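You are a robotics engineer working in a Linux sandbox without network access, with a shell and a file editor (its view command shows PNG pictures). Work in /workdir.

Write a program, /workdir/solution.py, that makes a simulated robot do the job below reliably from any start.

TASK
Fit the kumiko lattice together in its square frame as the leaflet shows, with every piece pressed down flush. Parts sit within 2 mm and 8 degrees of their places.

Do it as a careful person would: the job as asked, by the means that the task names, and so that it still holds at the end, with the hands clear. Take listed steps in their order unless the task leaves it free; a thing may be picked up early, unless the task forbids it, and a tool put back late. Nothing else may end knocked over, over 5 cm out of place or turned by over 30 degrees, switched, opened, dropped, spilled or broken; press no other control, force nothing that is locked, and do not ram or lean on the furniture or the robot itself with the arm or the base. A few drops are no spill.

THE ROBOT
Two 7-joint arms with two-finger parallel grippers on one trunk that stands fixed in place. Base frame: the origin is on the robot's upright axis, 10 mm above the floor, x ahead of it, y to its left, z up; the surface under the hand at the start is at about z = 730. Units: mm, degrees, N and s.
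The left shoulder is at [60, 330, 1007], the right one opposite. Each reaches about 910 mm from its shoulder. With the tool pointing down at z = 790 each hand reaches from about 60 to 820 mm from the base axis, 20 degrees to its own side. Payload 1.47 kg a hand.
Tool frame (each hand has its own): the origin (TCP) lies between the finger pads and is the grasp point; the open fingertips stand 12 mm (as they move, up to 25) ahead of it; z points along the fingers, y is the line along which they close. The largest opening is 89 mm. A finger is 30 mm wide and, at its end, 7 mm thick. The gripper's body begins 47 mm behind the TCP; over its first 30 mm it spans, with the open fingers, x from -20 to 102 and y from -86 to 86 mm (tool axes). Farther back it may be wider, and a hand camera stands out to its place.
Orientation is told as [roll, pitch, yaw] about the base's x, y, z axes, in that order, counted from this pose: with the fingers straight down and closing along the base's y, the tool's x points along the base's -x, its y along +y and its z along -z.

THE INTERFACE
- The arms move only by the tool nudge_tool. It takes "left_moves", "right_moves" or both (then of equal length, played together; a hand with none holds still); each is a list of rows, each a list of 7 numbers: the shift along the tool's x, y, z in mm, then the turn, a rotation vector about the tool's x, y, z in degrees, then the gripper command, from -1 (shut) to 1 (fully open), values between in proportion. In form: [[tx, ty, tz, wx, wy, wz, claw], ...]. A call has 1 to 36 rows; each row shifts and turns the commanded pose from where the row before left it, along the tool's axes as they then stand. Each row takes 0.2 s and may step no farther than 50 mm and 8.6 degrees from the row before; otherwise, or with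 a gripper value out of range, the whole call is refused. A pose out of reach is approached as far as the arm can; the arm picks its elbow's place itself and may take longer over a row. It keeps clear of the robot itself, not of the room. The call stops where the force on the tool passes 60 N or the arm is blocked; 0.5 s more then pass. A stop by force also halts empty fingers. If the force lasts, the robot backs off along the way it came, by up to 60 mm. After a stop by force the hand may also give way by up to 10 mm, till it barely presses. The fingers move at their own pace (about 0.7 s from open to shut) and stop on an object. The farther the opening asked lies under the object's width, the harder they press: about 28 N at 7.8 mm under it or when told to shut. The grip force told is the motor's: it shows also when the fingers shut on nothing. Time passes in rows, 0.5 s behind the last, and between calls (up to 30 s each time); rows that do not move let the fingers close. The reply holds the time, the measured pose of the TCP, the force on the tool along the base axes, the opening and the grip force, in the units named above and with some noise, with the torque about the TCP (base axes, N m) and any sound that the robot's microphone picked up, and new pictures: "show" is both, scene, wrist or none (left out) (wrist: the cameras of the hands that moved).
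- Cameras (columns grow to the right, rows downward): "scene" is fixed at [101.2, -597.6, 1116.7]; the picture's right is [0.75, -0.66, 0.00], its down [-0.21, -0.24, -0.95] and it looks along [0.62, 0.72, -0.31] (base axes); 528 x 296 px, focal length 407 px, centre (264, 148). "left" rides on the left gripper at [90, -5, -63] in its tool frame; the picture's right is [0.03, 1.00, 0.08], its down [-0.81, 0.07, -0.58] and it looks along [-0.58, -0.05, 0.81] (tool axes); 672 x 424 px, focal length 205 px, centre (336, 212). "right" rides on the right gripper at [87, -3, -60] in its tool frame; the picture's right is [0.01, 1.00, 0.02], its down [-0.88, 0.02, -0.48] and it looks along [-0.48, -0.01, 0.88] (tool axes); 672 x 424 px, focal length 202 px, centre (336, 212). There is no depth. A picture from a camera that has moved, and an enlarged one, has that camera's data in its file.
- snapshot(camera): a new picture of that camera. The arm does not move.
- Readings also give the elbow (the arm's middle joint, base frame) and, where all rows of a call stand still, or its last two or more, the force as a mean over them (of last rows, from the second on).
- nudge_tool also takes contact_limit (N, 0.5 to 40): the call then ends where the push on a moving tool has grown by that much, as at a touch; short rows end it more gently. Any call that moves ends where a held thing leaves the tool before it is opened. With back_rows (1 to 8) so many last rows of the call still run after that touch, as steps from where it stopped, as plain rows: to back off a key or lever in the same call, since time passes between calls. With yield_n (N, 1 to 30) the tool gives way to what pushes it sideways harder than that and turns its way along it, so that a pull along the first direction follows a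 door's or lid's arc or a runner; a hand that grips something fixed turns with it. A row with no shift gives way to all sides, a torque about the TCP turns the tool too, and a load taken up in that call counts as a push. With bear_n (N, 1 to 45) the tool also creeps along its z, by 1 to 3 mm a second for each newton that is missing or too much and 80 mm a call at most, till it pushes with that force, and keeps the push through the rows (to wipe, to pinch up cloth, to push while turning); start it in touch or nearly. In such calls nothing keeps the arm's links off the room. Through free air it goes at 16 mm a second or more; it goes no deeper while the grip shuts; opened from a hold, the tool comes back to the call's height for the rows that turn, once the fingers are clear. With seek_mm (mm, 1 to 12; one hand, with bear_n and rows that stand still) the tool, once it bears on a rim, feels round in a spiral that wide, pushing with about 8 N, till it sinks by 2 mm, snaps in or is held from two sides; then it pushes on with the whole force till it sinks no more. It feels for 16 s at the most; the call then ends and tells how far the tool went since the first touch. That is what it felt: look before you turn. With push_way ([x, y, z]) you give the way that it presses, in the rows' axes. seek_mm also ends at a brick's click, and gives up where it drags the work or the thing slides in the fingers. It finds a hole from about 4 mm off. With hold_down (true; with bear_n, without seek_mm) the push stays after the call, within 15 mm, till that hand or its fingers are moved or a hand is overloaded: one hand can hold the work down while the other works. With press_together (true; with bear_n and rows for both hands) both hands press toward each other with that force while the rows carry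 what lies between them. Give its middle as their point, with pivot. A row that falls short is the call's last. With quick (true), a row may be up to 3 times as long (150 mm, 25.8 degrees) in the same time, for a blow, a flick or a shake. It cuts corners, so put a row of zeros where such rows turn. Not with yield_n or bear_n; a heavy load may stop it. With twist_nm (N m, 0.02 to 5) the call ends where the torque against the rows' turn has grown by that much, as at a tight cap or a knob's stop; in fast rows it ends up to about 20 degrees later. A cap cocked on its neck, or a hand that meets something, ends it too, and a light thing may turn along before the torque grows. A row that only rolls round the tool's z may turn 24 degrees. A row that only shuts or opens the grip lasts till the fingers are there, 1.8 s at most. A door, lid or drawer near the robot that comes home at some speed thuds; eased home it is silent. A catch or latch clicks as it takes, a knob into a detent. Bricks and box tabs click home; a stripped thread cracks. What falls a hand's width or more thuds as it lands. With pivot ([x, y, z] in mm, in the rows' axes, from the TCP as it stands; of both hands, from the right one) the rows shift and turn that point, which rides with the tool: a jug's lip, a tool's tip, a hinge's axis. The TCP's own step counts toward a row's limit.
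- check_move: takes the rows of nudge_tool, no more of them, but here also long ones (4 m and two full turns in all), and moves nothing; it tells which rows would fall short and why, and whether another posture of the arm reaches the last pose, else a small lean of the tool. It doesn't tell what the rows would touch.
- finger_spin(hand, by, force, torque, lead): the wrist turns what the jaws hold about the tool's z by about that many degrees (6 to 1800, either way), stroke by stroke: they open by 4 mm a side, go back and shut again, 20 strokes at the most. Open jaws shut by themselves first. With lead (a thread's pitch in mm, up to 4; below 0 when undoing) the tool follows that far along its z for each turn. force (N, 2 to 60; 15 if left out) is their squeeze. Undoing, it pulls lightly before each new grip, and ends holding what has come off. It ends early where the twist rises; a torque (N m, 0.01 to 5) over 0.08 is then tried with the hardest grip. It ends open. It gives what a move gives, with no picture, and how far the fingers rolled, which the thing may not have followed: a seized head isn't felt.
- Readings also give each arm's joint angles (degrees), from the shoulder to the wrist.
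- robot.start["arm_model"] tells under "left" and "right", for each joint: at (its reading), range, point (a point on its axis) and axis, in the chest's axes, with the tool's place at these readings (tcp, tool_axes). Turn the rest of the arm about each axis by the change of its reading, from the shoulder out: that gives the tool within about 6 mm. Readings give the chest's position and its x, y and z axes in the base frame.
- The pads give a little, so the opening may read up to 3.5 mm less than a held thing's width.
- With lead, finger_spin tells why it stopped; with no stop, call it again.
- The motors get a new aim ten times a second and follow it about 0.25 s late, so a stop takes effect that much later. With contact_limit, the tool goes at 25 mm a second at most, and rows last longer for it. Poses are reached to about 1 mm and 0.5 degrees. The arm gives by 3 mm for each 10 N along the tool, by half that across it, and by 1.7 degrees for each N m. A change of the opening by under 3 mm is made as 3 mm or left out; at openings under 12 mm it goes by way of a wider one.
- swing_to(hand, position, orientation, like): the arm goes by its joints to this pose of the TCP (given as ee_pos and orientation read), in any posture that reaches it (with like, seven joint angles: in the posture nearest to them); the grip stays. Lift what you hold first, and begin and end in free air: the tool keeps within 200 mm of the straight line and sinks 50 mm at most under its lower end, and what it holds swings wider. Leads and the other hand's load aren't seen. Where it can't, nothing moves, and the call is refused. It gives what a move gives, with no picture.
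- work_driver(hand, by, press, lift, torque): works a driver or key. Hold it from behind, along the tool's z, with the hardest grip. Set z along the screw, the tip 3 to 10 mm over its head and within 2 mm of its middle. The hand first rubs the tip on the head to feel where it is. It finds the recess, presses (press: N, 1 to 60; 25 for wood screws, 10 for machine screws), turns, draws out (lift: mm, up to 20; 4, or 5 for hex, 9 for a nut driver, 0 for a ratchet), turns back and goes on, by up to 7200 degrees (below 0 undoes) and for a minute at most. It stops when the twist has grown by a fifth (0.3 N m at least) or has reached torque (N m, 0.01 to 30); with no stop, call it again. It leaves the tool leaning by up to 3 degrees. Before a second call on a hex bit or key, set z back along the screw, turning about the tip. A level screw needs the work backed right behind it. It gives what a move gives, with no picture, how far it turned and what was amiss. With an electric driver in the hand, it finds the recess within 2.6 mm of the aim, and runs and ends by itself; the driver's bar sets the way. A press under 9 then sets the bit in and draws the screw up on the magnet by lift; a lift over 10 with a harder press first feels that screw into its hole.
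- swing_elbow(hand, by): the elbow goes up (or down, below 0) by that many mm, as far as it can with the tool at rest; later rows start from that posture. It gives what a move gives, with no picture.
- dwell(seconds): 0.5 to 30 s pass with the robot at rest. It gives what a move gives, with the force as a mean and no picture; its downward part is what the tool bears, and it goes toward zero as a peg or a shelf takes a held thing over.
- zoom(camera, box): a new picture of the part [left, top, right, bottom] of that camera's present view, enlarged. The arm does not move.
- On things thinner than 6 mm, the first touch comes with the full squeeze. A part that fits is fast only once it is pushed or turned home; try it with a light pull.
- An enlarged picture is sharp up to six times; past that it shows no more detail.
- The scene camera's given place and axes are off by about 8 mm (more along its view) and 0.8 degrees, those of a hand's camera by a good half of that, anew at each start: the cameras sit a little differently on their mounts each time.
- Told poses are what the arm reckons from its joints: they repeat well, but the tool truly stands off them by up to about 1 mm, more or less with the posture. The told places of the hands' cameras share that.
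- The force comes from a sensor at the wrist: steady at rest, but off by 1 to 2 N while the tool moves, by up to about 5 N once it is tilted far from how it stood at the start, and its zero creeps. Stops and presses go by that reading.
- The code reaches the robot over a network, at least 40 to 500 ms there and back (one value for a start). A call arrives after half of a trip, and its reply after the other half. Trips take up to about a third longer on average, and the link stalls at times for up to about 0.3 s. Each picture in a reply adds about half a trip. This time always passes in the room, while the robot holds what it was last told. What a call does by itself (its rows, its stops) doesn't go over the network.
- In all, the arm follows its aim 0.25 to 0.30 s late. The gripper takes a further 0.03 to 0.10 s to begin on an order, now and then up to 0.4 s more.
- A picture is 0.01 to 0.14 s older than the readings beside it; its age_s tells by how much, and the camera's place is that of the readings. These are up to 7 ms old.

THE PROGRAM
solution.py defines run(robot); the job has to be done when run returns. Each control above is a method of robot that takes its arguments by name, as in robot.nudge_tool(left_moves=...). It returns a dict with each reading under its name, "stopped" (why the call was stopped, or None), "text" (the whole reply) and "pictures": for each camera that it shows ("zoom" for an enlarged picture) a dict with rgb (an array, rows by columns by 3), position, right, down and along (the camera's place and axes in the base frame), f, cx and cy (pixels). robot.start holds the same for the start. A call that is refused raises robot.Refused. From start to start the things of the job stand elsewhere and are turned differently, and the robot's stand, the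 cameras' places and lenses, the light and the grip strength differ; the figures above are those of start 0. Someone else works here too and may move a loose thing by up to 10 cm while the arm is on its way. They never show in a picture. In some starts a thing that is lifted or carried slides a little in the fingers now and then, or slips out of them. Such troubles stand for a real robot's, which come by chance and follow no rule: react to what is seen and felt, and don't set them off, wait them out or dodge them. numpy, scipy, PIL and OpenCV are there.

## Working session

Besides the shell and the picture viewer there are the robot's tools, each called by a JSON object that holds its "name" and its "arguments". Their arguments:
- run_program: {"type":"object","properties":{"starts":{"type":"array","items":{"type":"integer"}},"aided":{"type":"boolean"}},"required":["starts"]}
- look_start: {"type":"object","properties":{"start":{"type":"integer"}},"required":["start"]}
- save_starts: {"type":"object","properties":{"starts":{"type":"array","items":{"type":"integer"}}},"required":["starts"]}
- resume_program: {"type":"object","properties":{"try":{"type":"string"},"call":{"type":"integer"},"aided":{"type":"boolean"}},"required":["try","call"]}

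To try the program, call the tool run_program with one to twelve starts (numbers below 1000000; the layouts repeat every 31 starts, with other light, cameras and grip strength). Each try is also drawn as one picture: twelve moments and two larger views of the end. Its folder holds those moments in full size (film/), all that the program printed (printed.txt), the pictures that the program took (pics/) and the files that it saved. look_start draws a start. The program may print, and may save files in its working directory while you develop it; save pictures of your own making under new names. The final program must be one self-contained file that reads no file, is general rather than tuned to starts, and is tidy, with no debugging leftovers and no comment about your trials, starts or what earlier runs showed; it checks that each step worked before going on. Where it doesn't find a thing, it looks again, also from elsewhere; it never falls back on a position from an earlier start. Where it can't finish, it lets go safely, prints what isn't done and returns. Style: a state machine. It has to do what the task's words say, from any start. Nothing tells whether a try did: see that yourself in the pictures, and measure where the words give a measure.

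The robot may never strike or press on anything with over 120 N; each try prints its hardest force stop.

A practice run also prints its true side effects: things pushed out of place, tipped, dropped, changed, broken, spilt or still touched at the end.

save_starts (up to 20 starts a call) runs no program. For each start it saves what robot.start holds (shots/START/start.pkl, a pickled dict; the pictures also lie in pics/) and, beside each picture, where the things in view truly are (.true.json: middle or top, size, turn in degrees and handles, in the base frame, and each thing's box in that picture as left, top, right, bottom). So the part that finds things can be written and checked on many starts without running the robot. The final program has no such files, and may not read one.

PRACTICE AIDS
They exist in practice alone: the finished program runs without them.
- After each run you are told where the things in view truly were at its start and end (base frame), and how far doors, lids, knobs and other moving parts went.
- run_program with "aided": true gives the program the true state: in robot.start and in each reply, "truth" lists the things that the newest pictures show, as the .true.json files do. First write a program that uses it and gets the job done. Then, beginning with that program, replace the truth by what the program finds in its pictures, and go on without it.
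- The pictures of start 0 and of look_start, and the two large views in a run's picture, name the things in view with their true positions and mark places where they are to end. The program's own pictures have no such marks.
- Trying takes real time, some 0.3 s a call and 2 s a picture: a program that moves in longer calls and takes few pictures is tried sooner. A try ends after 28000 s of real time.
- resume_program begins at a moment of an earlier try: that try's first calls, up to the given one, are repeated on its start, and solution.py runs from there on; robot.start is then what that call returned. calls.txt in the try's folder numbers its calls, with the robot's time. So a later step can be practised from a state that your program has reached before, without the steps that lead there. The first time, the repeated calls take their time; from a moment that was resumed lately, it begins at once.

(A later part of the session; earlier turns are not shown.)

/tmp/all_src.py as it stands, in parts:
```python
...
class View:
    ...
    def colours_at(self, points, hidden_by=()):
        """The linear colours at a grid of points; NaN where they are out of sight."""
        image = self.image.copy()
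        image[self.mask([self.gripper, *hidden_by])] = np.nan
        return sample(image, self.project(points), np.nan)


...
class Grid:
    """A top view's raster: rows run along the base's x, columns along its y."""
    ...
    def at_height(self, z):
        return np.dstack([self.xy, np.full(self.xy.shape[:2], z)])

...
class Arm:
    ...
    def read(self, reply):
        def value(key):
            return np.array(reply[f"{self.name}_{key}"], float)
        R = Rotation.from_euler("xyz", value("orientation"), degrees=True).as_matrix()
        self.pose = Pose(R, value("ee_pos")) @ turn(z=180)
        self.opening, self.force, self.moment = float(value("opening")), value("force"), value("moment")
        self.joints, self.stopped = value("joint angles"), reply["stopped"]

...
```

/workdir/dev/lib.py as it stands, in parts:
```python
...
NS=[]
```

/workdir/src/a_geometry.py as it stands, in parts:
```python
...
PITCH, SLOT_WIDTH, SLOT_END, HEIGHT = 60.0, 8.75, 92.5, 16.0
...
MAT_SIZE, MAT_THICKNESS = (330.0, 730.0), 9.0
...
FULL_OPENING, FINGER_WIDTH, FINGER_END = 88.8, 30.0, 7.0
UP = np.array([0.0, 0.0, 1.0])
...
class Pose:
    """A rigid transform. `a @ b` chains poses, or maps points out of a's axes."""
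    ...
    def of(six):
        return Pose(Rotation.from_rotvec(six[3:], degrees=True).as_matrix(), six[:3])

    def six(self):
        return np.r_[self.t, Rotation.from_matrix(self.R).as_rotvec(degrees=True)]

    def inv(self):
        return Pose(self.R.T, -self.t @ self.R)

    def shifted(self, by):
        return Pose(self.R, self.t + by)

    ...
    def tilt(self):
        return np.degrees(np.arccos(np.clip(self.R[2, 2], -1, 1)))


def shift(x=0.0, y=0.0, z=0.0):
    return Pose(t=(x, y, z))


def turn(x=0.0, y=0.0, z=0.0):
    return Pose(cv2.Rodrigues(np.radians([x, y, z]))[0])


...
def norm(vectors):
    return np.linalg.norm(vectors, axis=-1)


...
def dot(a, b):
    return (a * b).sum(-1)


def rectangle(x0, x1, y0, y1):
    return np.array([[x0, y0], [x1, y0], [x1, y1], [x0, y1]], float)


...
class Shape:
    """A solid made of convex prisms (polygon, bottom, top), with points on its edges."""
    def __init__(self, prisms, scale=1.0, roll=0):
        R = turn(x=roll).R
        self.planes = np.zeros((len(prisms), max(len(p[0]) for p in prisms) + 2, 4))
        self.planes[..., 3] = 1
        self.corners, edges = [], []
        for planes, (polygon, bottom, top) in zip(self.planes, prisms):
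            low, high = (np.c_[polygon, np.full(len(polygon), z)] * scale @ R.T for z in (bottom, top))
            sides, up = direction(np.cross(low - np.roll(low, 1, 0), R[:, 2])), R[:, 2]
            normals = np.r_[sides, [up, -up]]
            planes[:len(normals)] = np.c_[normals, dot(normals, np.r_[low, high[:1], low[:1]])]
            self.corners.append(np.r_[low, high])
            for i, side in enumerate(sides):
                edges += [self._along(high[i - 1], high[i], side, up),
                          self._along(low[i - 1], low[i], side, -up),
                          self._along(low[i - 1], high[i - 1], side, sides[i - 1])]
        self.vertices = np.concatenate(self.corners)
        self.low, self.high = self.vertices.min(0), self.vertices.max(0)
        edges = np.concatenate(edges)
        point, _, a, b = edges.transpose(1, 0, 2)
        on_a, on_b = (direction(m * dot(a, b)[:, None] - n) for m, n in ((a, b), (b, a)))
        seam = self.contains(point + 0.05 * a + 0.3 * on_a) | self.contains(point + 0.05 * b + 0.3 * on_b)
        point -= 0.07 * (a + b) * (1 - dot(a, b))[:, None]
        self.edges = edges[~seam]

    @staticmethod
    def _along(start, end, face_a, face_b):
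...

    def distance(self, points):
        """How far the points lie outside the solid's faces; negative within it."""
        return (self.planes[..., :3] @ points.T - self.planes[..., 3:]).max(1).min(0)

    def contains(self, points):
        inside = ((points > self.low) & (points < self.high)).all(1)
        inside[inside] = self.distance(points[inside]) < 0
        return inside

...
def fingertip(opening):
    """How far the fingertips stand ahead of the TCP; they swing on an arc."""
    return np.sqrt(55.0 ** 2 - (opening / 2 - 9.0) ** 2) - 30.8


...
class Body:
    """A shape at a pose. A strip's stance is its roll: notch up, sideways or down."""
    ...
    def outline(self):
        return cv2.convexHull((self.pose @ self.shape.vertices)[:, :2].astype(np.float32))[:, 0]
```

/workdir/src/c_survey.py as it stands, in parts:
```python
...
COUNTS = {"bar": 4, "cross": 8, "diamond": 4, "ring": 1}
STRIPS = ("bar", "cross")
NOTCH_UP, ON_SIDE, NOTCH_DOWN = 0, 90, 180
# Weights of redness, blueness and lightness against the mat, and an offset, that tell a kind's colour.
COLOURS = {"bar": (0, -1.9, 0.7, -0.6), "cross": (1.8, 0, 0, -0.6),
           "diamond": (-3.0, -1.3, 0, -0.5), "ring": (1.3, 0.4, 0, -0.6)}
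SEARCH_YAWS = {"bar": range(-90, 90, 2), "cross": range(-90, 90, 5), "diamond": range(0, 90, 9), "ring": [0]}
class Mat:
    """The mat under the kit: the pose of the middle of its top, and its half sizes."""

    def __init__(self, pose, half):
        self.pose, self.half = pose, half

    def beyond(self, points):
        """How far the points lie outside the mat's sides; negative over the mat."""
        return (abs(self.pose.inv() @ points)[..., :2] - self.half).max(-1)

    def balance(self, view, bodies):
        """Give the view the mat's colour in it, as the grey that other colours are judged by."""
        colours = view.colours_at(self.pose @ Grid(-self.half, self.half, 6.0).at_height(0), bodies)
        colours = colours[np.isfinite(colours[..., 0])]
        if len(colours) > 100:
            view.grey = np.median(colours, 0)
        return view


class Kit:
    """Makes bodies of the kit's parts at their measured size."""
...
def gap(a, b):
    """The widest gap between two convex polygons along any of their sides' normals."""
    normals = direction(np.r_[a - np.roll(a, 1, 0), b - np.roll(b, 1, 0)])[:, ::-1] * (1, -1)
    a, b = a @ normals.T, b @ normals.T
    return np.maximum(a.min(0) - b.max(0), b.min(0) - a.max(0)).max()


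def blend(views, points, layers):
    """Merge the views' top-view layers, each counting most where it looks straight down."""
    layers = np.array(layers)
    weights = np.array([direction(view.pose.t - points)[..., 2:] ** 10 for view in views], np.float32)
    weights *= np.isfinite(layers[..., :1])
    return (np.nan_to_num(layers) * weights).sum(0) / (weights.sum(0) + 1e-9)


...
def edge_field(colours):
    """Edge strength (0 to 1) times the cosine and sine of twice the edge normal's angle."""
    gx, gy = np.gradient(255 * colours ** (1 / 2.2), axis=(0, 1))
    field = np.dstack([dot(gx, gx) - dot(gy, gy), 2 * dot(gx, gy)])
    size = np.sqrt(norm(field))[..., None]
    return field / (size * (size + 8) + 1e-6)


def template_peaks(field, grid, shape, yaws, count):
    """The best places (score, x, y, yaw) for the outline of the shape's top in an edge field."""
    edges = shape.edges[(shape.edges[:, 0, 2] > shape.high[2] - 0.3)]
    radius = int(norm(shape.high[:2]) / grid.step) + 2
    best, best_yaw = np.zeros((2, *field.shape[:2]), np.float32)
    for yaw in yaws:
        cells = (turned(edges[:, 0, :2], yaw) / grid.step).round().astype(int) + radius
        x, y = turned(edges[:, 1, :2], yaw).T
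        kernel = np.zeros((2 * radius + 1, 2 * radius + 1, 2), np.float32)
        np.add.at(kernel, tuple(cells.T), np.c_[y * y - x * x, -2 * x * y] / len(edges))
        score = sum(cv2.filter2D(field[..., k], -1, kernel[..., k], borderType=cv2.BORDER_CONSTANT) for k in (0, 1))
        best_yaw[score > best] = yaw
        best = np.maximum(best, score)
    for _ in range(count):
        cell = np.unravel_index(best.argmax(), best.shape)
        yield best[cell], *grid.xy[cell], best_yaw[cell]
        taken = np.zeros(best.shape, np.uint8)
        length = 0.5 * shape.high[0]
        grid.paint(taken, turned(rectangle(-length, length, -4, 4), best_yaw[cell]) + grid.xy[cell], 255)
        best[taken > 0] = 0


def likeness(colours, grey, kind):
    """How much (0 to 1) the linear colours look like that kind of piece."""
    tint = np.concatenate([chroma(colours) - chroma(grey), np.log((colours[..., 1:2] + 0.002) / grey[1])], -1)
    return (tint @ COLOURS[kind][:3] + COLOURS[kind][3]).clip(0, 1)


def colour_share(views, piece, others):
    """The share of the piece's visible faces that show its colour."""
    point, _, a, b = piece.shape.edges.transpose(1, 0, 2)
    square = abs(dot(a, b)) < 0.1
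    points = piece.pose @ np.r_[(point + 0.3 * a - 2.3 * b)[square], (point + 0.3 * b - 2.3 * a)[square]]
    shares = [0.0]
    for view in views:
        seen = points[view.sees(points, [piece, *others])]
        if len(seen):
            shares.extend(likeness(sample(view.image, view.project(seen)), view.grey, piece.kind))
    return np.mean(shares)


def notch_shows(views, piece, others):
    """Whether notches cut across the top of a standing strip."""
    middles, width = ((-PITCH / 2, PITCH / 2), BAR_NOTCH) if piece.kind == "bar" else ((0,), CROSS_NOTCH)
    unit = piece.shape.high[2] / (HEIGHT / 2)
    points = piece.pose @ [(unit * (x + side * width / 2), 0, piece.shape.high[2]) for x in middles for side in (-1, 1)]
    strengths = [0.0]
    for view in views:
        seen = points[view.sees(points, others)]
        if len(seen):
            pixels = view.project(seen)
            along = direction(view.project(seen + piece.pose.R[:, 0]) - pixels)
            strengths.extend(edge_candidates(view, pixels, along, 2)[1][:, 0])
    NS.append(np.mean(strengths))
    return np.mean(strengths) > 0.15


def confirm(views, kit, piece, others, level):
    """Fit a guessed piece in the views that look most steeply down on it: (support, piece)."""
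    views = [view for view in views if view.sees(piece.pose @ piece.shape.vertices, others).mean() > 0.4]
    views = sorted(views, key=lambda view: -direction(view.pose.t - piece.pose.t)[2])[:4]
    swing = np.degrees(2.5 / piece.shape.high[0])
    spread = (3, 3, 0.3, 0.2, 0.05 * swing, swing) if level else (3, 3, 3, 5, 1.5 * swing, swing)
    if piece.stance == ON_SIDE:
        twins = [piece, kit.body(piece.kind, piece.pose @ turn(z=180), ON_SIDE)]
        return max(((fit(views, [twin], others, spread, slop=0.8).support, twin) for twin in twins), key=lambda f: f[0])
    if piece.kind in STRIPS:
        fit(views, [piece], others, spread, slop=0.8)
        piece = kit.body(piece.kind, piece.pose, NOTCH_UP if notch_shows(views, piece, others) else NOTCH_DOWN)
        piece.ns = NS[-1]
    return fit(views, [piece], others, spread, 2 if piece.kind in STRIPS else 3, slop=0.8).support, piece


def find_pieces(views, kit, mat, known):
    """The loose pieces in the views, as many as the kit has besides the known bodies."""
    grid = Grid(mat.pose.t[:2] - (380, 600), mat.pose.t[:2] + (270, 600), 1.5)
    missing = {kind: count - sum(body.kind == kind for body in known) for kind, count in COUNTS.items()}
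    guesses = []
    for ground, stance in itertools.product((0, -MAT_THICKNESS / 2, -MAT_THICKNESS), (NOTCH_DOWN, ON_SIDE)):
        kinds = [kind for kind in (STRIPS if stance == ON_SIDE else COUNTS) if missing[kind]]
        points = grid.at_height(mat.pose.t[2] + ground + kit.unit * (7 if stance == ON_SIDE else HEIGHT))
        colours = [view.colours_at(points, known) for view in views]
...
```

```bash
cd /workdir
sed -i 's/ \*\* 2) - 30.8/ ** 2) - 29.9/' src/a_geometry.py
python3 - <<'E'
import re
s=open('/workdir/src/c_survey.py').read()
s=s.replace('''COLOURS = {"bar": (0, -1.9, 0.7, -0.6), "cross": (1.8, 0, 0, -0.6),
           "diamond": (-3.0, -1.3, 0, -0.5), "ring": (1.3, 0.4, 0, -0.6)}''','''COLOURS = {"bar": (0, -1.0, 1.1, -0.6), "cross": (1.8, -0.2, 0.1, -0.7),
           "diamond": (-3.0, -1.3, 0.6, -0.5), "ring": (1.3, 0.4, 0.2, -0.6)}''')
s=s.replace('''    """The share of the piece's visible faces that show its colour."""
    point, _, a, b = piece.shape.edges.transpose(1, 0, 2)
    square = abs(dot(a, b)) < 0.1
    points = piece.pose @ np.r_[(point + 0.3 * a - 2.3 * b)[square], (point + 0.3 * b - 2.3 * a)[square]]
''','''    """The share of the piece's visible top that shows its colour."""
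    point, _, a, b = piece.shape.top_edges.transpose(1, 0, 2)
    points = piece.pose @ (point - 2.3 * (a + b) + 2.6 * UP)
''')
s=s.replace("edges = shape.edges[(shape.edges[:, 0, 2] > shape.high[2] - 0.3)]","edges = shape.top_edges")
s=s.replace('''        self.pose, self.half = pose, half
''','''        self.pose, self.half = pose, half
        stand = Shape([(rectangle(0, 60, -235, 235), 0, 250)])
        self.leaflet = Body("leaflet", stand, pose @ shift(half[0] - 20) @ turn(y=21))
''').replace('''"""The mat under the kit: the pose of the middle of its top, and its half sizes."""''','''"""The mat: the pose of its top, its half sizes, and the room that the leaflet takes behind it."""''')
s=s.replace("    NS.append(np.mean(strengths))\n","").replace("        piece.ns = NS[-1]\n","")
s=s[:s.index('def find_pieces')]+'''def guess_pieces(views, kit, mat, known, wanted, ground, stance):
    """Pieces whose top outline and colour show in the top view, resting that far above the mat."""
    grid = Grid(mat.pose.t[:2] - (380, 600), mat.pose.t[:2] + (270, 600), 1.5)
    points = grid.at_height(mat.pose.t[2] + ground + kit.unit * (7 if stance == ON_SIDE else HEIGHT))
    colours = [view.colours_at(points, known) for view in views]
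    field = cv2.GaussianBlur(blend(views, points, [edge_field(c) for c in colours]), (0, 0), 0.7)
    beyond, on_mat = mat.beyond(points), mat.pose.inv() @ points
    zone = beyond < 110 if ground >= 0 else beyond > -110
    zone &= (on_mat[..., 0] < mat.half[0] + 10) | (abs(on_mat[..., 1]) > 200)
    for kind, count in wanted.items():
        if not count or (stance == ON_SIDE and kind not in STRIPS):
            continue
        alike = blend(views, points, [likeness(c, view.grey, kind)[..., None] for c, view in zip(colours, views)])
        alike = cv2.dilate(alike.astype(np.float32), np.ones((7, 7))) * zone
        model = kit.body(kind, None, stance if kind in STRIPS else 0)
        for x, y, yaw in template_peaks(field * alike[..., None], grid, model.shape, SEARCH_YAWS[kind], count + 3):
            yield kit.body(kind, shift(x, y, mat.pose.t[2] + ground + model.shape.high[2]) @ turn(z=yaw), model.stance)


def find_pieces(views, kit, mat, known):
    """The loose pieces in the views, at most as many as the kit has besides the known bodies."""
    wanted = {kind: count - sum(body.kind == kind for body in known) for kind, count in COUNTS.items()}
    rated = []
    for sunk, stance in itertools.product((0, 0.5, 1), (NOTCH_DOWN, ON_SIDE)):
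        for guess in guess_pieces(views, kit, mat, known, wanted, -sunk * MAT_THICKNESS, stance):
            middle, nearest = mat.beyond(guess.pose.t), mat.beyond(guess.pose @ guess.shape.vertices).min()
            if {0: middle < 5, 0.5: middle > -5 and nearest < 3, 1: nearest > -5}[sunk]:
                support, piece = confirm(views, kit, guess, known, level=sunk != 0.5)
                rated.append((support * colour_share(views, piece, known) ** 0.7, piece))
    pieces = []
    for rating, piece in sorted(rated, key=lambda entry: -entry[0]):
        piece.info = rating
        if rating > 0.3 and wanted[piece.kind] and all(gap(piece.outline(), p.outline()) > -2 for p in pieces):
            wanted[piece.kind] -= 1
            pieces.append(piece)
        elif all(gap(piece.outline(), p.outline()) > -2 for p in pieces): REJ.append(piece)
    return pieces
REJ=[]
'''
s=s.replace('''        yield best[cell], *grid.xy[cell], best_yaw[cell]
''','''        if best[cell] < 0.12:
            return
        yield *grid.xy[cell], best_yaw[cell]
''').replace("(score, x, y, yaw)","(x, y, yaw)")
open('/workdir/src/c_survey.py','w').write(s)
s=open('/workdir/src/a_geometry.py').read()
s=s.replace('''        self.edges = edges[~seam]
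''','''        self.edges = edges[~seam]
        self.top_edges = self.edges[self.edges[:, 0, 2] > self.high[2] - 0.3]
''')
s+='''
    def distance(self, points):
        return self.shape.distance(self.pose.inv() @ points)

    def top(self):
        return (self.pose @ self.shape.vertices)[:, 2].max()
'''
open('/workdir/src/a_geometry.py','w').write(s)
E
cat > src/e_plan.py <<'E'


# ---------------------------------------------------------------- planning

# `pose` is in the frame's axes; the fingers may let go when the piece is `proud` mm short of home.
Place = namedtuple("Place", "step name kind stance pose proud")
# `hand` is in the piece's axes; `middle` is where the pads bear on it.
Grasp = namedtuple("Grasp", "cost hand middle width depth")
Pick = namedtuple("Pick", "cost hand opening spin")
Plan = namedtuple("Plan", "cost piece arm grasp pick target")

SPINS = {"bar": (0, 180), "cross": (0, 180), "diamond": range(0, 360, 90), "ring": range(0, 360, 15)}
MIN_SLACK = 10.0


def leaflet_places(unit):
    """Every piece's place, in the leaflet's order."""
    cell = PITCH * unit
    corners = [("far left", 1, 1), ("far right", 1, -1), ("near left", -1, 1), ("near right", -1, -1)]
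    sides = [("far", 1, 0), ("near", -1, 0), ("left", 0, 1), ("right", 0, -1)]
    places = [Place(2, f"{name} long bar", "bar", NOTCH_UP, shift(x * cell / 2) @ turn(z=90), 0)
              for name, x, _ in sides[:2]]
    places += [Place(3, f"{name} long bar", "bar", NOTCH_DOWN, shift(y=y * cell / 2), 0) for name, _, y in sides[2:]]
    places += [Place(4, f"{name} lower cross piece", "cross", NOTCH_UP,
                     shift(x * cell, y * cell) @ turn(z=45 * x * y), 0) for name, x, y in corners]
    places += [Place(5, f"{name} upper cross piece", "cross", NOTCH_DOWN,
                     shift(x * cell, y * cell) @ turn(z=-45 * x * y), 5.5 * unit) for name, x, y in corners]
    places += [Place(6, f"{name} diamond", "diamond", 0, shift(x * cell, y * cell), 9.5) for name, x, y in sides]
    return places + [Place(7, "ring", "ring", 0, Pose(), 9.5)]


def release_opening(width):
    return max(width + 4.5, 12.5)


def finger_points(opening):
    """Points on the outsides of the two fingers, in the hand's axes."""
    points = [(x, y, z) for x in np.linspace(-15.3, 15.3, 7) for y, z in ((0, 0), (7.3, 0), (14, 12), (14, 24), (25, 42))]
    points += [(x, y, z) for x in (-15.3, 15.3) for z in range(6, 37, 6) for y in (0, 7.3, 14) if z > 10 or y < 10]
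    points = np.array(points) + (0, opening / 2, -fingertip(opening))
    return np.array([points, points * (1, -1, 1)])


@functools.cache
def grasps(kind, shape):
    """Ways to hold a piece from above, the firmest and most upright first."""
    length, top = shape.high[0], shape.high[2]
    offsets = [0, 5, 10, 15, -8]
    if kind in STRIPS:
        offsets += [side * share * length for side in (-1, 1) for share in (0.45, 0.6, 0.72, 0.85, 1.0)]
    pad = np.array([(x, 0, z) for x in range(-14, 15, 2) for z in np.arange(0.5, 22)])
    found = []
    for twist, lean, offset, depth in itertools.product((45, 0) if kind == "diamond" else (0,),
                                                        (0, 8, 15, 22, 29, 36, 43, 50, -10), offsets, (5.5, 9, 13)):
        depth = min(depth, 2 * top - 1.5)
        width = np.ptp((turn(z=-twist) @ shape.vertices)[:, 1])
        height = top - depth + FINGER_WIDTH / 2 * abs(np.sin(np.radians(lean)))
        tips = turn(z=twist) @ shift(offset, 0, height) @ turn(y=-lean)
        patch = (tips @ pad)[shape.contains(tips @ (pad + (0, width / 2 - 0.3, 0)))]
        if len(patch) >= 20:
            middle = patch.mean(0)
            cost = 8 / norm(patch - middle).mean() + 30 / len(patch) + abs(lean) / 25 + norm(middle[:2]) / length
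            found.append(Grasp(cost, tips @ shift(z=fingertip(width)), middle, width, depth))
    return sorted(found, key=lambda grasp: grasp.cost)


class Planner:
    """Finds an arm and a grasp that can take a piece from where it lies to where it should go."""

    BULK = np.array([(x, side * y, z) for side in (-1, 1)
                     for x, y, z in ((106, 48, 47), (118, 48, 85), (40, 70, 60), (0, 88, 45), (-40, 70, 60))])

    def __init__(self, arms, mat, bodies):
        self.arms, self.mat, self.bodies = arms, mat, bodies

    def strain(self, arm, hand):
        """The cost of that pose to the arm; infinite out of reach or against the leaflet."""
        slack = arm.slack(hand)
        if slack < MIN_SLACK:
            return np.inf
        bulk = hand @ self.BULK
        if self.mat.leaflet.distance(bulk).min() < 4 or bulk[:, 2].min() < self.mat.pose.t[2] + 40:
            return np.inf
        return 12 / slack

    def room(self, hand, opening, piece):
        """Each finger's clearance from everything but the piece."""
        points = (hand @ finger_points(opening)).reshape(-1, 3)
        room = np.full(len(points), 20.0)
        for body in self.bodies:
            if body is not piece and norm((body.pose.t - hand.t)[:2]) < norm(body.shape.high) + 45 + opening / 2:
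                room = np.minimum(room, body.distance(points))
        return room.reshape(2, -1).min(1)

    def pick(self, arm, piece, grasp):
        """The best way for the arm to take the grasp, if any. Rolling the hand rocks the piece upright in it."""
        options = []
        for roll, spin in itertools.product((0, 10, -10, 20, -20) if piece.kind in STRIPS else (0,), SPINS[piece.kind]):
            if options and abs(roll) / 8 > min(option.cost for option in options):
                break
            hand = piece.pose @ turn(z=spin) @ shift(*grasp.middle) @ turn(x=roll) @ shift(*-grasp.middle) @ grasp.hand
            strain = self.strain(arm, hand)
            if strain == np.inf:
                continue
            width = grasp.width + grasp.depth * abs(np.sin(np.radians(roll)))
            room = self.room(hand, width, piece)
            margins = np.minimum(room / 2, 4.5)
            if room.min() > 2 and width + margins.sum() > max(grasp.width + 3.5, 12):
                options.append(Pick(strain + abs(roll) / 8 + 8 / room.min(), hand @ shift(y=(margins[0] - margins[1]) / 2),
                                    width + margins.sum(), spin))
        return min(options, key=lambda option: option.cost, default=None)

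    def put(self, arm, piece, grasp, goal, proud):
        """The cost of the best way round to put the piece at the goal, and that pose of it."""
        options = [(self.strain(arm, goal @ turn(z=spin) @ grasp.hand), spin) for spin in SPINS[piece.kind]]
        for strain, spin in sorted(options):
            target = goal @ turn(z=spin)
            hand = (target @ grasp.hand).shifted(UP * (proud + 1.5))
            if strain < np.inf and self.room(hand, release_opening(grasp.width), piece).min() > 1.5:
                return strain, target
        return np.inf, None

    def direct(self, pieces, goal, proud=0.0):
        """The best plan that takes one of these like pieces to the goal in one grasp, if any."""
        best, limit = None, np.inf
        for piece in pieces:
            for grasp, arm in itertools.product(grasps(piece.kind, piece.shape), self.arms):
                if grasp.cost + 0.5 > limit:
                    break
                strain, target = self.put(arm, piece, grasp, goal, proud)
                pick = self.pick(arm, piece, grasp) if grasp.cost + strain < limit else None
                if pick and grasp.cost + strain + pick.cost < limit:
                    limit = grasp.cost + strain + pick.cost
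                    best = Plan(limit, piece, arm, grasp, pick, target)
        return best

    def free_spots(self, piece):
        """Copies of the piece at level, uncluttered places, those handiest to both arms first."""
        half, spots = self.mat.half, []
        outlines = [body.outline() for body in self.bodies if body is not piece]
        for x, y, yaw in itertools.product(np.arange(-half[0] - 70, 60, 25), range(-300, 301, 30), (90, 0)):
            ground = -MAT_THICKNESS if x < -half[0] else 0
            pose = self.mat.pose @ shift(x, y, ground + piece.shape.high[2]) @ turn(z=yaw)
            spots.append((norm(pose.t[:2] - (480, 0)), ground, Body(piece.kind, piece.shape, pose, piece.stance)))
        for _, ground, spot in sorted(spots, key=lambda entry: entry[0]):
            beyond = self.mat.beyond(spot.pose @ spot.shape.vertices)
            level = beyond.min() > 18 if ground else beyond.max() < -18
            if level and all(gap(spot.outline(), outline) > 30 for outline in outlines):
                yield spot

    def relay(self, pieces, goal, proud):
        """A plan that sets one of the pieces down where it can be taken afresh for the goal."""
        for spot in itertools.islice(self.free_spots(pieces[0]), 0, 30, 5):
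            plan = self.direct([spot], goal, proud) and self.direct(pieces, spot.pose)
            if plan:
                return plan
        return None
E
cat > dev/u8.py <<'E'
from lib import *
class A(Arm):
    def __init__(s,n): s.name=n;s.side=1 if n=='left' else -1;s.shoulder=np.array([60.,330*s.side,1007])
arms=[A('left'),A('right')]
def desc(p):
    g=p.grasp;ro=((p.piece.pose@turn(z=p.pick.spin)@g.hand).inv()@p.pick.hand).six()[3:]
    return '%s l%d d%d m%d%s c%.1f'%(p.arm.name[0].upper(),round(g.hand.tilt()),g.depth,g.middle[0],' r%d'%norm(ro) if norm(ro)>1 else '',p.cost)
for s in map(int,sys.argv[1:]):
    d=f'/workdir/runs/010_start{s}';u,fr,mo=pickle.load(open(d+'/cal.pkl','rb'));fr=Pose.of(fr);kit=Kit(u)
    mp,half,P=pickle.load(open(d+'/found.pkl','rb'));mat=Mat(Pose.of(mp),half)
    loose=[kit.body(k,Pose.of(p),st) for k,st,p in P];B=[kit.body('frame',fr)]+loose[:];pl=Planner(arms,mat,B);out=[];t=time.time()
    for place in leaflet_places(u):
        c=[p for p in loose if (p.kind,p.stance)==(place.kind,place.stance)];goal=fr@place.pose;pre=''
        p=pl.direct(c,goal,place.proud)
        if not p:
            p=pl.relay(c,goal,place.proud)
            if p: pre='RELAY '+desc(p)+' > ';p.piece.pose=p.target;p=pl.direct(c,goal,place.proud)
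        if not p: out.append('FAIL '+place.name);c[0].pose=goal;loose.remove(c[0]);continue
        out.append(pre+desc(p));p.piece.pose=p.target;loose.remove(p.piece)
    print(s,'%.0fs'%(time.time()-t),' | '.join(out))
E
cd dev; sed -i '/^REJ=\[\]/d' lib.py; python3 u8.py 124 125 127 129 > /tmp/o1 2>&1 & python3 u8.py 131 133 134 135 > /tmp/o2 2>&1; wait; cat /tmp/o1 /tmp/o2
```

```text
Traceback (most recent call last):
  File "/workdir/dev/u8.py", line 1, in <module>
    from lib import *
  File "/workdir/dev/lib.py", line 5, in <module>
    exec(compile(src,'/tmp/all_src.py','exec'))
    ~~~~^^^^^^^^^^^^^^^^^^^^^^^^^^^^^^^^^^^^^^^
  File "/tmp/all_src.py", line 761, in <module>
    @functools.cache
     ^^^^^^^^^
NameError: name 'functools' is not defined. Did you forget to import 'functools'?
Traceback (most recent call last):
  File "/workdir/dev/u8.py", line 1, in <module>
    from lib import *
  File "/workdir/dev/lib.py", line 5, in <module>
    exec(compile(src,'/tmp/all_src.py','exec'))
    ~~~~^^^^^^^^^^^^^^^^^^^^^^^^^^^^^^^^^^^^^^^
  File "/tmp/all_src.py", line 761, in <module>
    @functools.cache
     ^^^^^^^^^
NameError: name 'functools' is not defined. Did you forget to import 'functools'?
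```

```bash
cd /workdir && wc -l src/*.py dev/*.py && cat src/a_geometry.py
```

```text
  223 src/a_geometry.py
  195 src/b_vision.py
  199 src/c_survey.py
  100 src/d_arm.py
  157 src/e_plan.py
   37 dev/base0.py
   41 dev/base1.py
   76 dev/collect1.py
  148 dev/fit0.py
   43 dev/lib.py
   21 dev/t1.py
   33 dev/t2.py
   21 dev/t3.py
   18 dev/t4.py
   15 dev/t5.py
   42 dev/tail.py
   15 dev/u1.py
   21 dev/u2.py
   19 dev/u3.py
   11 dev/u4.py
   20 dev/u5.py
   10 dev/u6.py
   17 dev/u7.py
   20 dev/u8.py
 1502 total
"""Fit the kumiko lattice together in its frame.

The hand cameras are calibrated on the empty frame and the loose pieces are
surveyed. Each piece is then fetched, lined up over its place by eye, let in by
touch and pressed flush, in the leaflet's order. Job is the state machine.
"""
import itertools
from collections import namedtuple

import cv2
import numpy as np
from scipy.optimize import least_squares
from scipy.spatial.transform import Rotation

# The kit's proportions, in kit units. The size of a unit is measured on the frame.
FRAME_OUT, FRAME_IN, FRAME_SIDE, FRAME_HEIGHT = 103.0, 86.16, 22.5, 26.0
PITCH, SLOT_WIDTH, SLOT_END, HEIGHT = 60.0, 8.75, 92.5, 16.0
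BAR_LENGTH, BAR_WIDTH, BAR_NOTCH = 183.76, 8.04, 8.65
CROSS_LENGTH, CROSS_WIDTH, CROSS_NOTCH = 71.83, 6.1, 6.9
DIAMOND_OUT, DIAMOND_IN = (25.6, 7.15), (21.25, 5.32)
RING_OUT, RING_IN = 25.4, 20.0
USUAL_UNIT = 1.11

# The mat under the kit, in mm.
MAT_SIZE, MAT_THICKNESS = (330.0, 730.0), 9.0

# The gripper, in mm.
FULL_OPENING, FINGER_WIDTH, FINGER_END = 88.8, 30.0, 7.0

UP = np.array([0.0, 0.0, 1.0])


# ---------------------------------------------------------------- geometry

class Pose:
    """A rigid transform. `a @ b` chains poses, or maps points out of a's axes."""

    def __init__(self, R=np.eye(3), t=(0, 0, 0)):
        self.R, self.t = np.asarray(R, float), np.asarray(t, float)

    def __matmul__(self, other):
        if isinstance(other, Pose):
            return Pose(self.R @ other.R, self.R @ other.t + self.t)
        return np.asarray(other) @ self.R.T + self.t

    @staticmethod
    def of(six):
        return Pose(Rotation.from_rotvec(six[3:], degrees=True).as_matrix(), six[:3])

    def six(self):
        return np.r_[self.t, Rotation.from_matrix(self.R).as_rotvec(degrees=True)]

    def inv(self):
        return Pose(self.R.T, -self.t @ self.R)

    def shifted(self, by):
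        return Pose(self.R, self.t + by)

    def yaw(self):
        return np.degrees(np.arctan2(self.R[1, 0] - self.R[0, 1], self.R[0, 0] + self.R[1, 1]))

    def tilt(self):
        return np.degrees(np.arccos(np.clip(self.R[2, 2], -1, 1)))


def shift(x=0.0, y=0.0, z=0.0):
    return Pose(t=(x, y, z))


def turn(x=0.0, y=0.0, z=0.0):
    return Pose(cv2.Rodrigues(np.radians([x, y, z]))[0])


def wrap(angle, period=360.0):
    return (angle + period / 2) % period - period / 2


def norm(vectors):
    return np.linalg.norm(vectors, axis=-1)


def direction(vectors):
    return vectors / (norm(vectors)[..., None] + 1e-9)


def dot(a, b):
    return (a * b).sum(-1)


def rectangle(x0, x1, y0, y1):
    return np.array([[x0, y0], [x1, y0], [x1, y1], [x0, y1]], float)


def turned(polygon, angle):
    return polygon @ turn(z=angle).R[:2, :2].T


class Shape:
    """A solid made of convex prisms (polygon, bottom, top), with points on its edges."""

    def __init__(self, prisms, scale=1.0, roll=0):
        R = turn(x=roll).R
        self.planes = np.zeros((len(prisms), max(len(p[0]) for p in prisms) + 2, 4))
        self.planes[..., 3] = 1
        self.corners, edges = [], []
        for planes, (polygon, bottom, top) in zip(self.planes, prisms):
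            low, high = (np.c_[polygon, np.full(len(polygon), z)] * scale @ R.T for z in (bottom, top))
            sides, up = direction(np.cross(low - np.roll(low, 1, 0), R[:, 2])), R[:, 2]
            normals = np.r_[sides, [up, -up]]
            planes[:len(normals)] = np.c_[normals, dot(normals, np.r_[low, high[:1], low[:1]])]
            self.corners.append(np.r_[low, high])
            for i, side in enumerate(sides):
                edges += [self._along(high[i - 1], high[i], side, up),
                          self._along(low[i - 1], low[i], side, -up),
                          self._along(low[i - 1], high[i - 1], side, sides[i - 1])]
        self.vertices = np.concatenate(self.corners)
        self.low, self.high = self.vertices.min(0), self.vertices.max(0)
        edges = np.concatenate(edges)
        point, _, a, b = edges.transpose(1, 0, 2)
        on_a, on_b = (direction(m * dot(a, b)[:, None] - n) for m, n in ((a, b), (b, a)))
        seam = self.contains(point + 0.05 * a + 0.3 * on_a) | self.contains(point + 0.05 * b + 0.3 * on_b)
        point -= 0.07 * (a + b) * (1 - dot(a, b))[:, None]
        self.edges = edges[~seam]
        self.top_edges = self.edges[self.edges[:, 0, 2] > self.high[2] - 0.3]

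    @staticmethod
    def _along(start, end, face_a, face_b):
        length = norm(end - start)
        count = max(1, int(0.8 * length ** 0.7))
        share = (0.6 + (np.arange(count) + 0.5) / count * (length - 1.2)) / length
        points = start + share[:, None] * (end - start)
        return np.stack(np.broadcast_arrays(points, direction(end - start), face_a, face_b), 1)

    def distance(self, points):
        """How far the points lie outside the solid's faces; negative within it."""
        return (self.planes[..., :3] @ points.T - self.planes[..., 3:]).max(1).min(0)

    def contains(self, points):
        inside = ((points > self.low) & (points < self.high)).all(1)
        inside[inside] = self.distance(points[inside]) < 0
        return inside

    def hides(self, points, eye):
        rays = eye - points + 1e-7
        a, b = (self.low - points) / rays, (self.high - points) / rays
        hit = np.minimum(a, b).max(1).clip(0) < np.maximum(a, b).min(1).clip(None, 1)
        slope = self.planes[..., :3] @ rays[hit].T + 1e-9
        cut = (self.planes[..., 3:] - self.planes[..., :3] @ points[hit].T) / slope
        hit[hit] = (np.where(slope < 0, cut, 0).max(1) < np.where(slope > 0, cut, 1).min(1)).any(0)
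        return hit


def frame_prisms():
    near, far = PITCH / 2 - SLOT_WIDTH / 2, PITCH / 2 + SLOT_WIDTH / 2
    rail = [rectangle(SLOT_END, FRAME_OUT, -SLOT_END, FRAME_OUT)]
    rail += [rectangle(FRAME_IN, SLOT_END, *span) for span in ((-FRAME_IN, -far), (-near, near), (far, SLOT_END))]
    floor = rectangle(-FRAME_OUT, FRAME_OUT, -FRAME_OUT, FRAME_OUT), HEIGHT / 2 - FRAME_SIDE, -HEIGHT / 2
    return [floor] + [(turned(part, 90 * k), -HEIGHT / 2, HEIGHT / 2) for k in range(4) for part in rail]


def strip_prisms(outline, teeth):
    return [(outline, -HEIGHT / 2, -0.2)] + [(tooth, -0.2, HEIGHT / 2) for tooth in teeth]


def bar_prisms():
    end, near, far = BAR_LENGTH / 2, PITCH / 2 - BAR_NOTCH / 2, PITCH / 2 + BAR_NOTCH / 2
    parts = [rectangle(*span, -BAR_WIDTH / 2, BAR_WIDTH / 2)
             for span in ((-end, end), (-end, -far), (-near, near), (far, end))]
    return strip_prisms(parts[0], parts[1:])


def cross_prisms():
    end, side, notch = CROSS_LENGTH / 2, CROSS_WIDTH / 2, CROSS_NOTCH / 2
    arm = np.array([[end - side, -side], [end, 0], [end - side, side], [notch, side], [notch, -side]])
    return strip_prisms(np.r_[arm[:3], -arm[:3]], [arm, -arm])


def hoop_prisms(outer, inner, repeats):
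    outer, inner = (np.concatenate([turned(np.array(part), 360 * k / repeats) for k in range(repeats)])
                    for part in (outer, inner))
    return [(np.array([inner[k - 1], outer[k - 1], outer[k], inner[k]]), -HEIGHT / 2, HEIGHT / 2)
            for k in range(len(outer))]


PRISMS = {
    "frame": frame_prisms(),
    "bar": bar_prisms(),
    "cross": cross_prisms(),
    "diamond": hoop_prisms(*([(a, -b), (a, b)] for a, b in (DIAMOND_OUT, DIAMOND_IN)), 4),
    "ring": hoop_prisms([(RING_OUT, 0)], [(RING_IN, 0)], 48),
}


def fingertip(opening):
    """How far the fingertips stand ahead of the TCP; they swing on an arc."""
    return np.sqrt(55.0 ** 2 - (opening / 2 - 9.0) ** 2) - 29.9


def gripper_shape(opening):
    """The parts of the gripper that get in its camera's way, in the hand's axes."""
    y, tip = opening / 2, fingertip(opening)
    side = [(rectangle(-17, 17, y - 0.2, y + 9), tip - 45, tip + 2),
            (rectangle(-17, 17, y + 3, y + 19), tip - 70, tip - 9),
            (rectangle(-22, 22, y + 3, y + 32), tip - 75, tip - 42),
            (rectangle(-22, 22, 8, 66 + y / 2), -90, tip - 62)]
    body = rectangle(-42, 42, -70, 70), -200, -66
    return Shape([body] + side + [(-polygon, bottom, top) for polygon, bottom, top in side], roll=180)


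class Body:
    """A shape at a pose. A strip's stance is its roll: notch up, sideways or down."""

    def __init__(self, kind, shape, pose, stance=0):
        self.kind, self.shape, self.pose, self.stance = kind, shape, pose, stance

    def outline(self):
        return cv2.convexHull((self.pose @ self.shape.vertices)[:, :2].astype(np.float32))[:, 0]

    def distance(self, points):
        return self.shape.distance(self.pose.inv() @ points)

    def top(self):
        return (self.pose @ self.shape.vertices)[:, 2].max()
```

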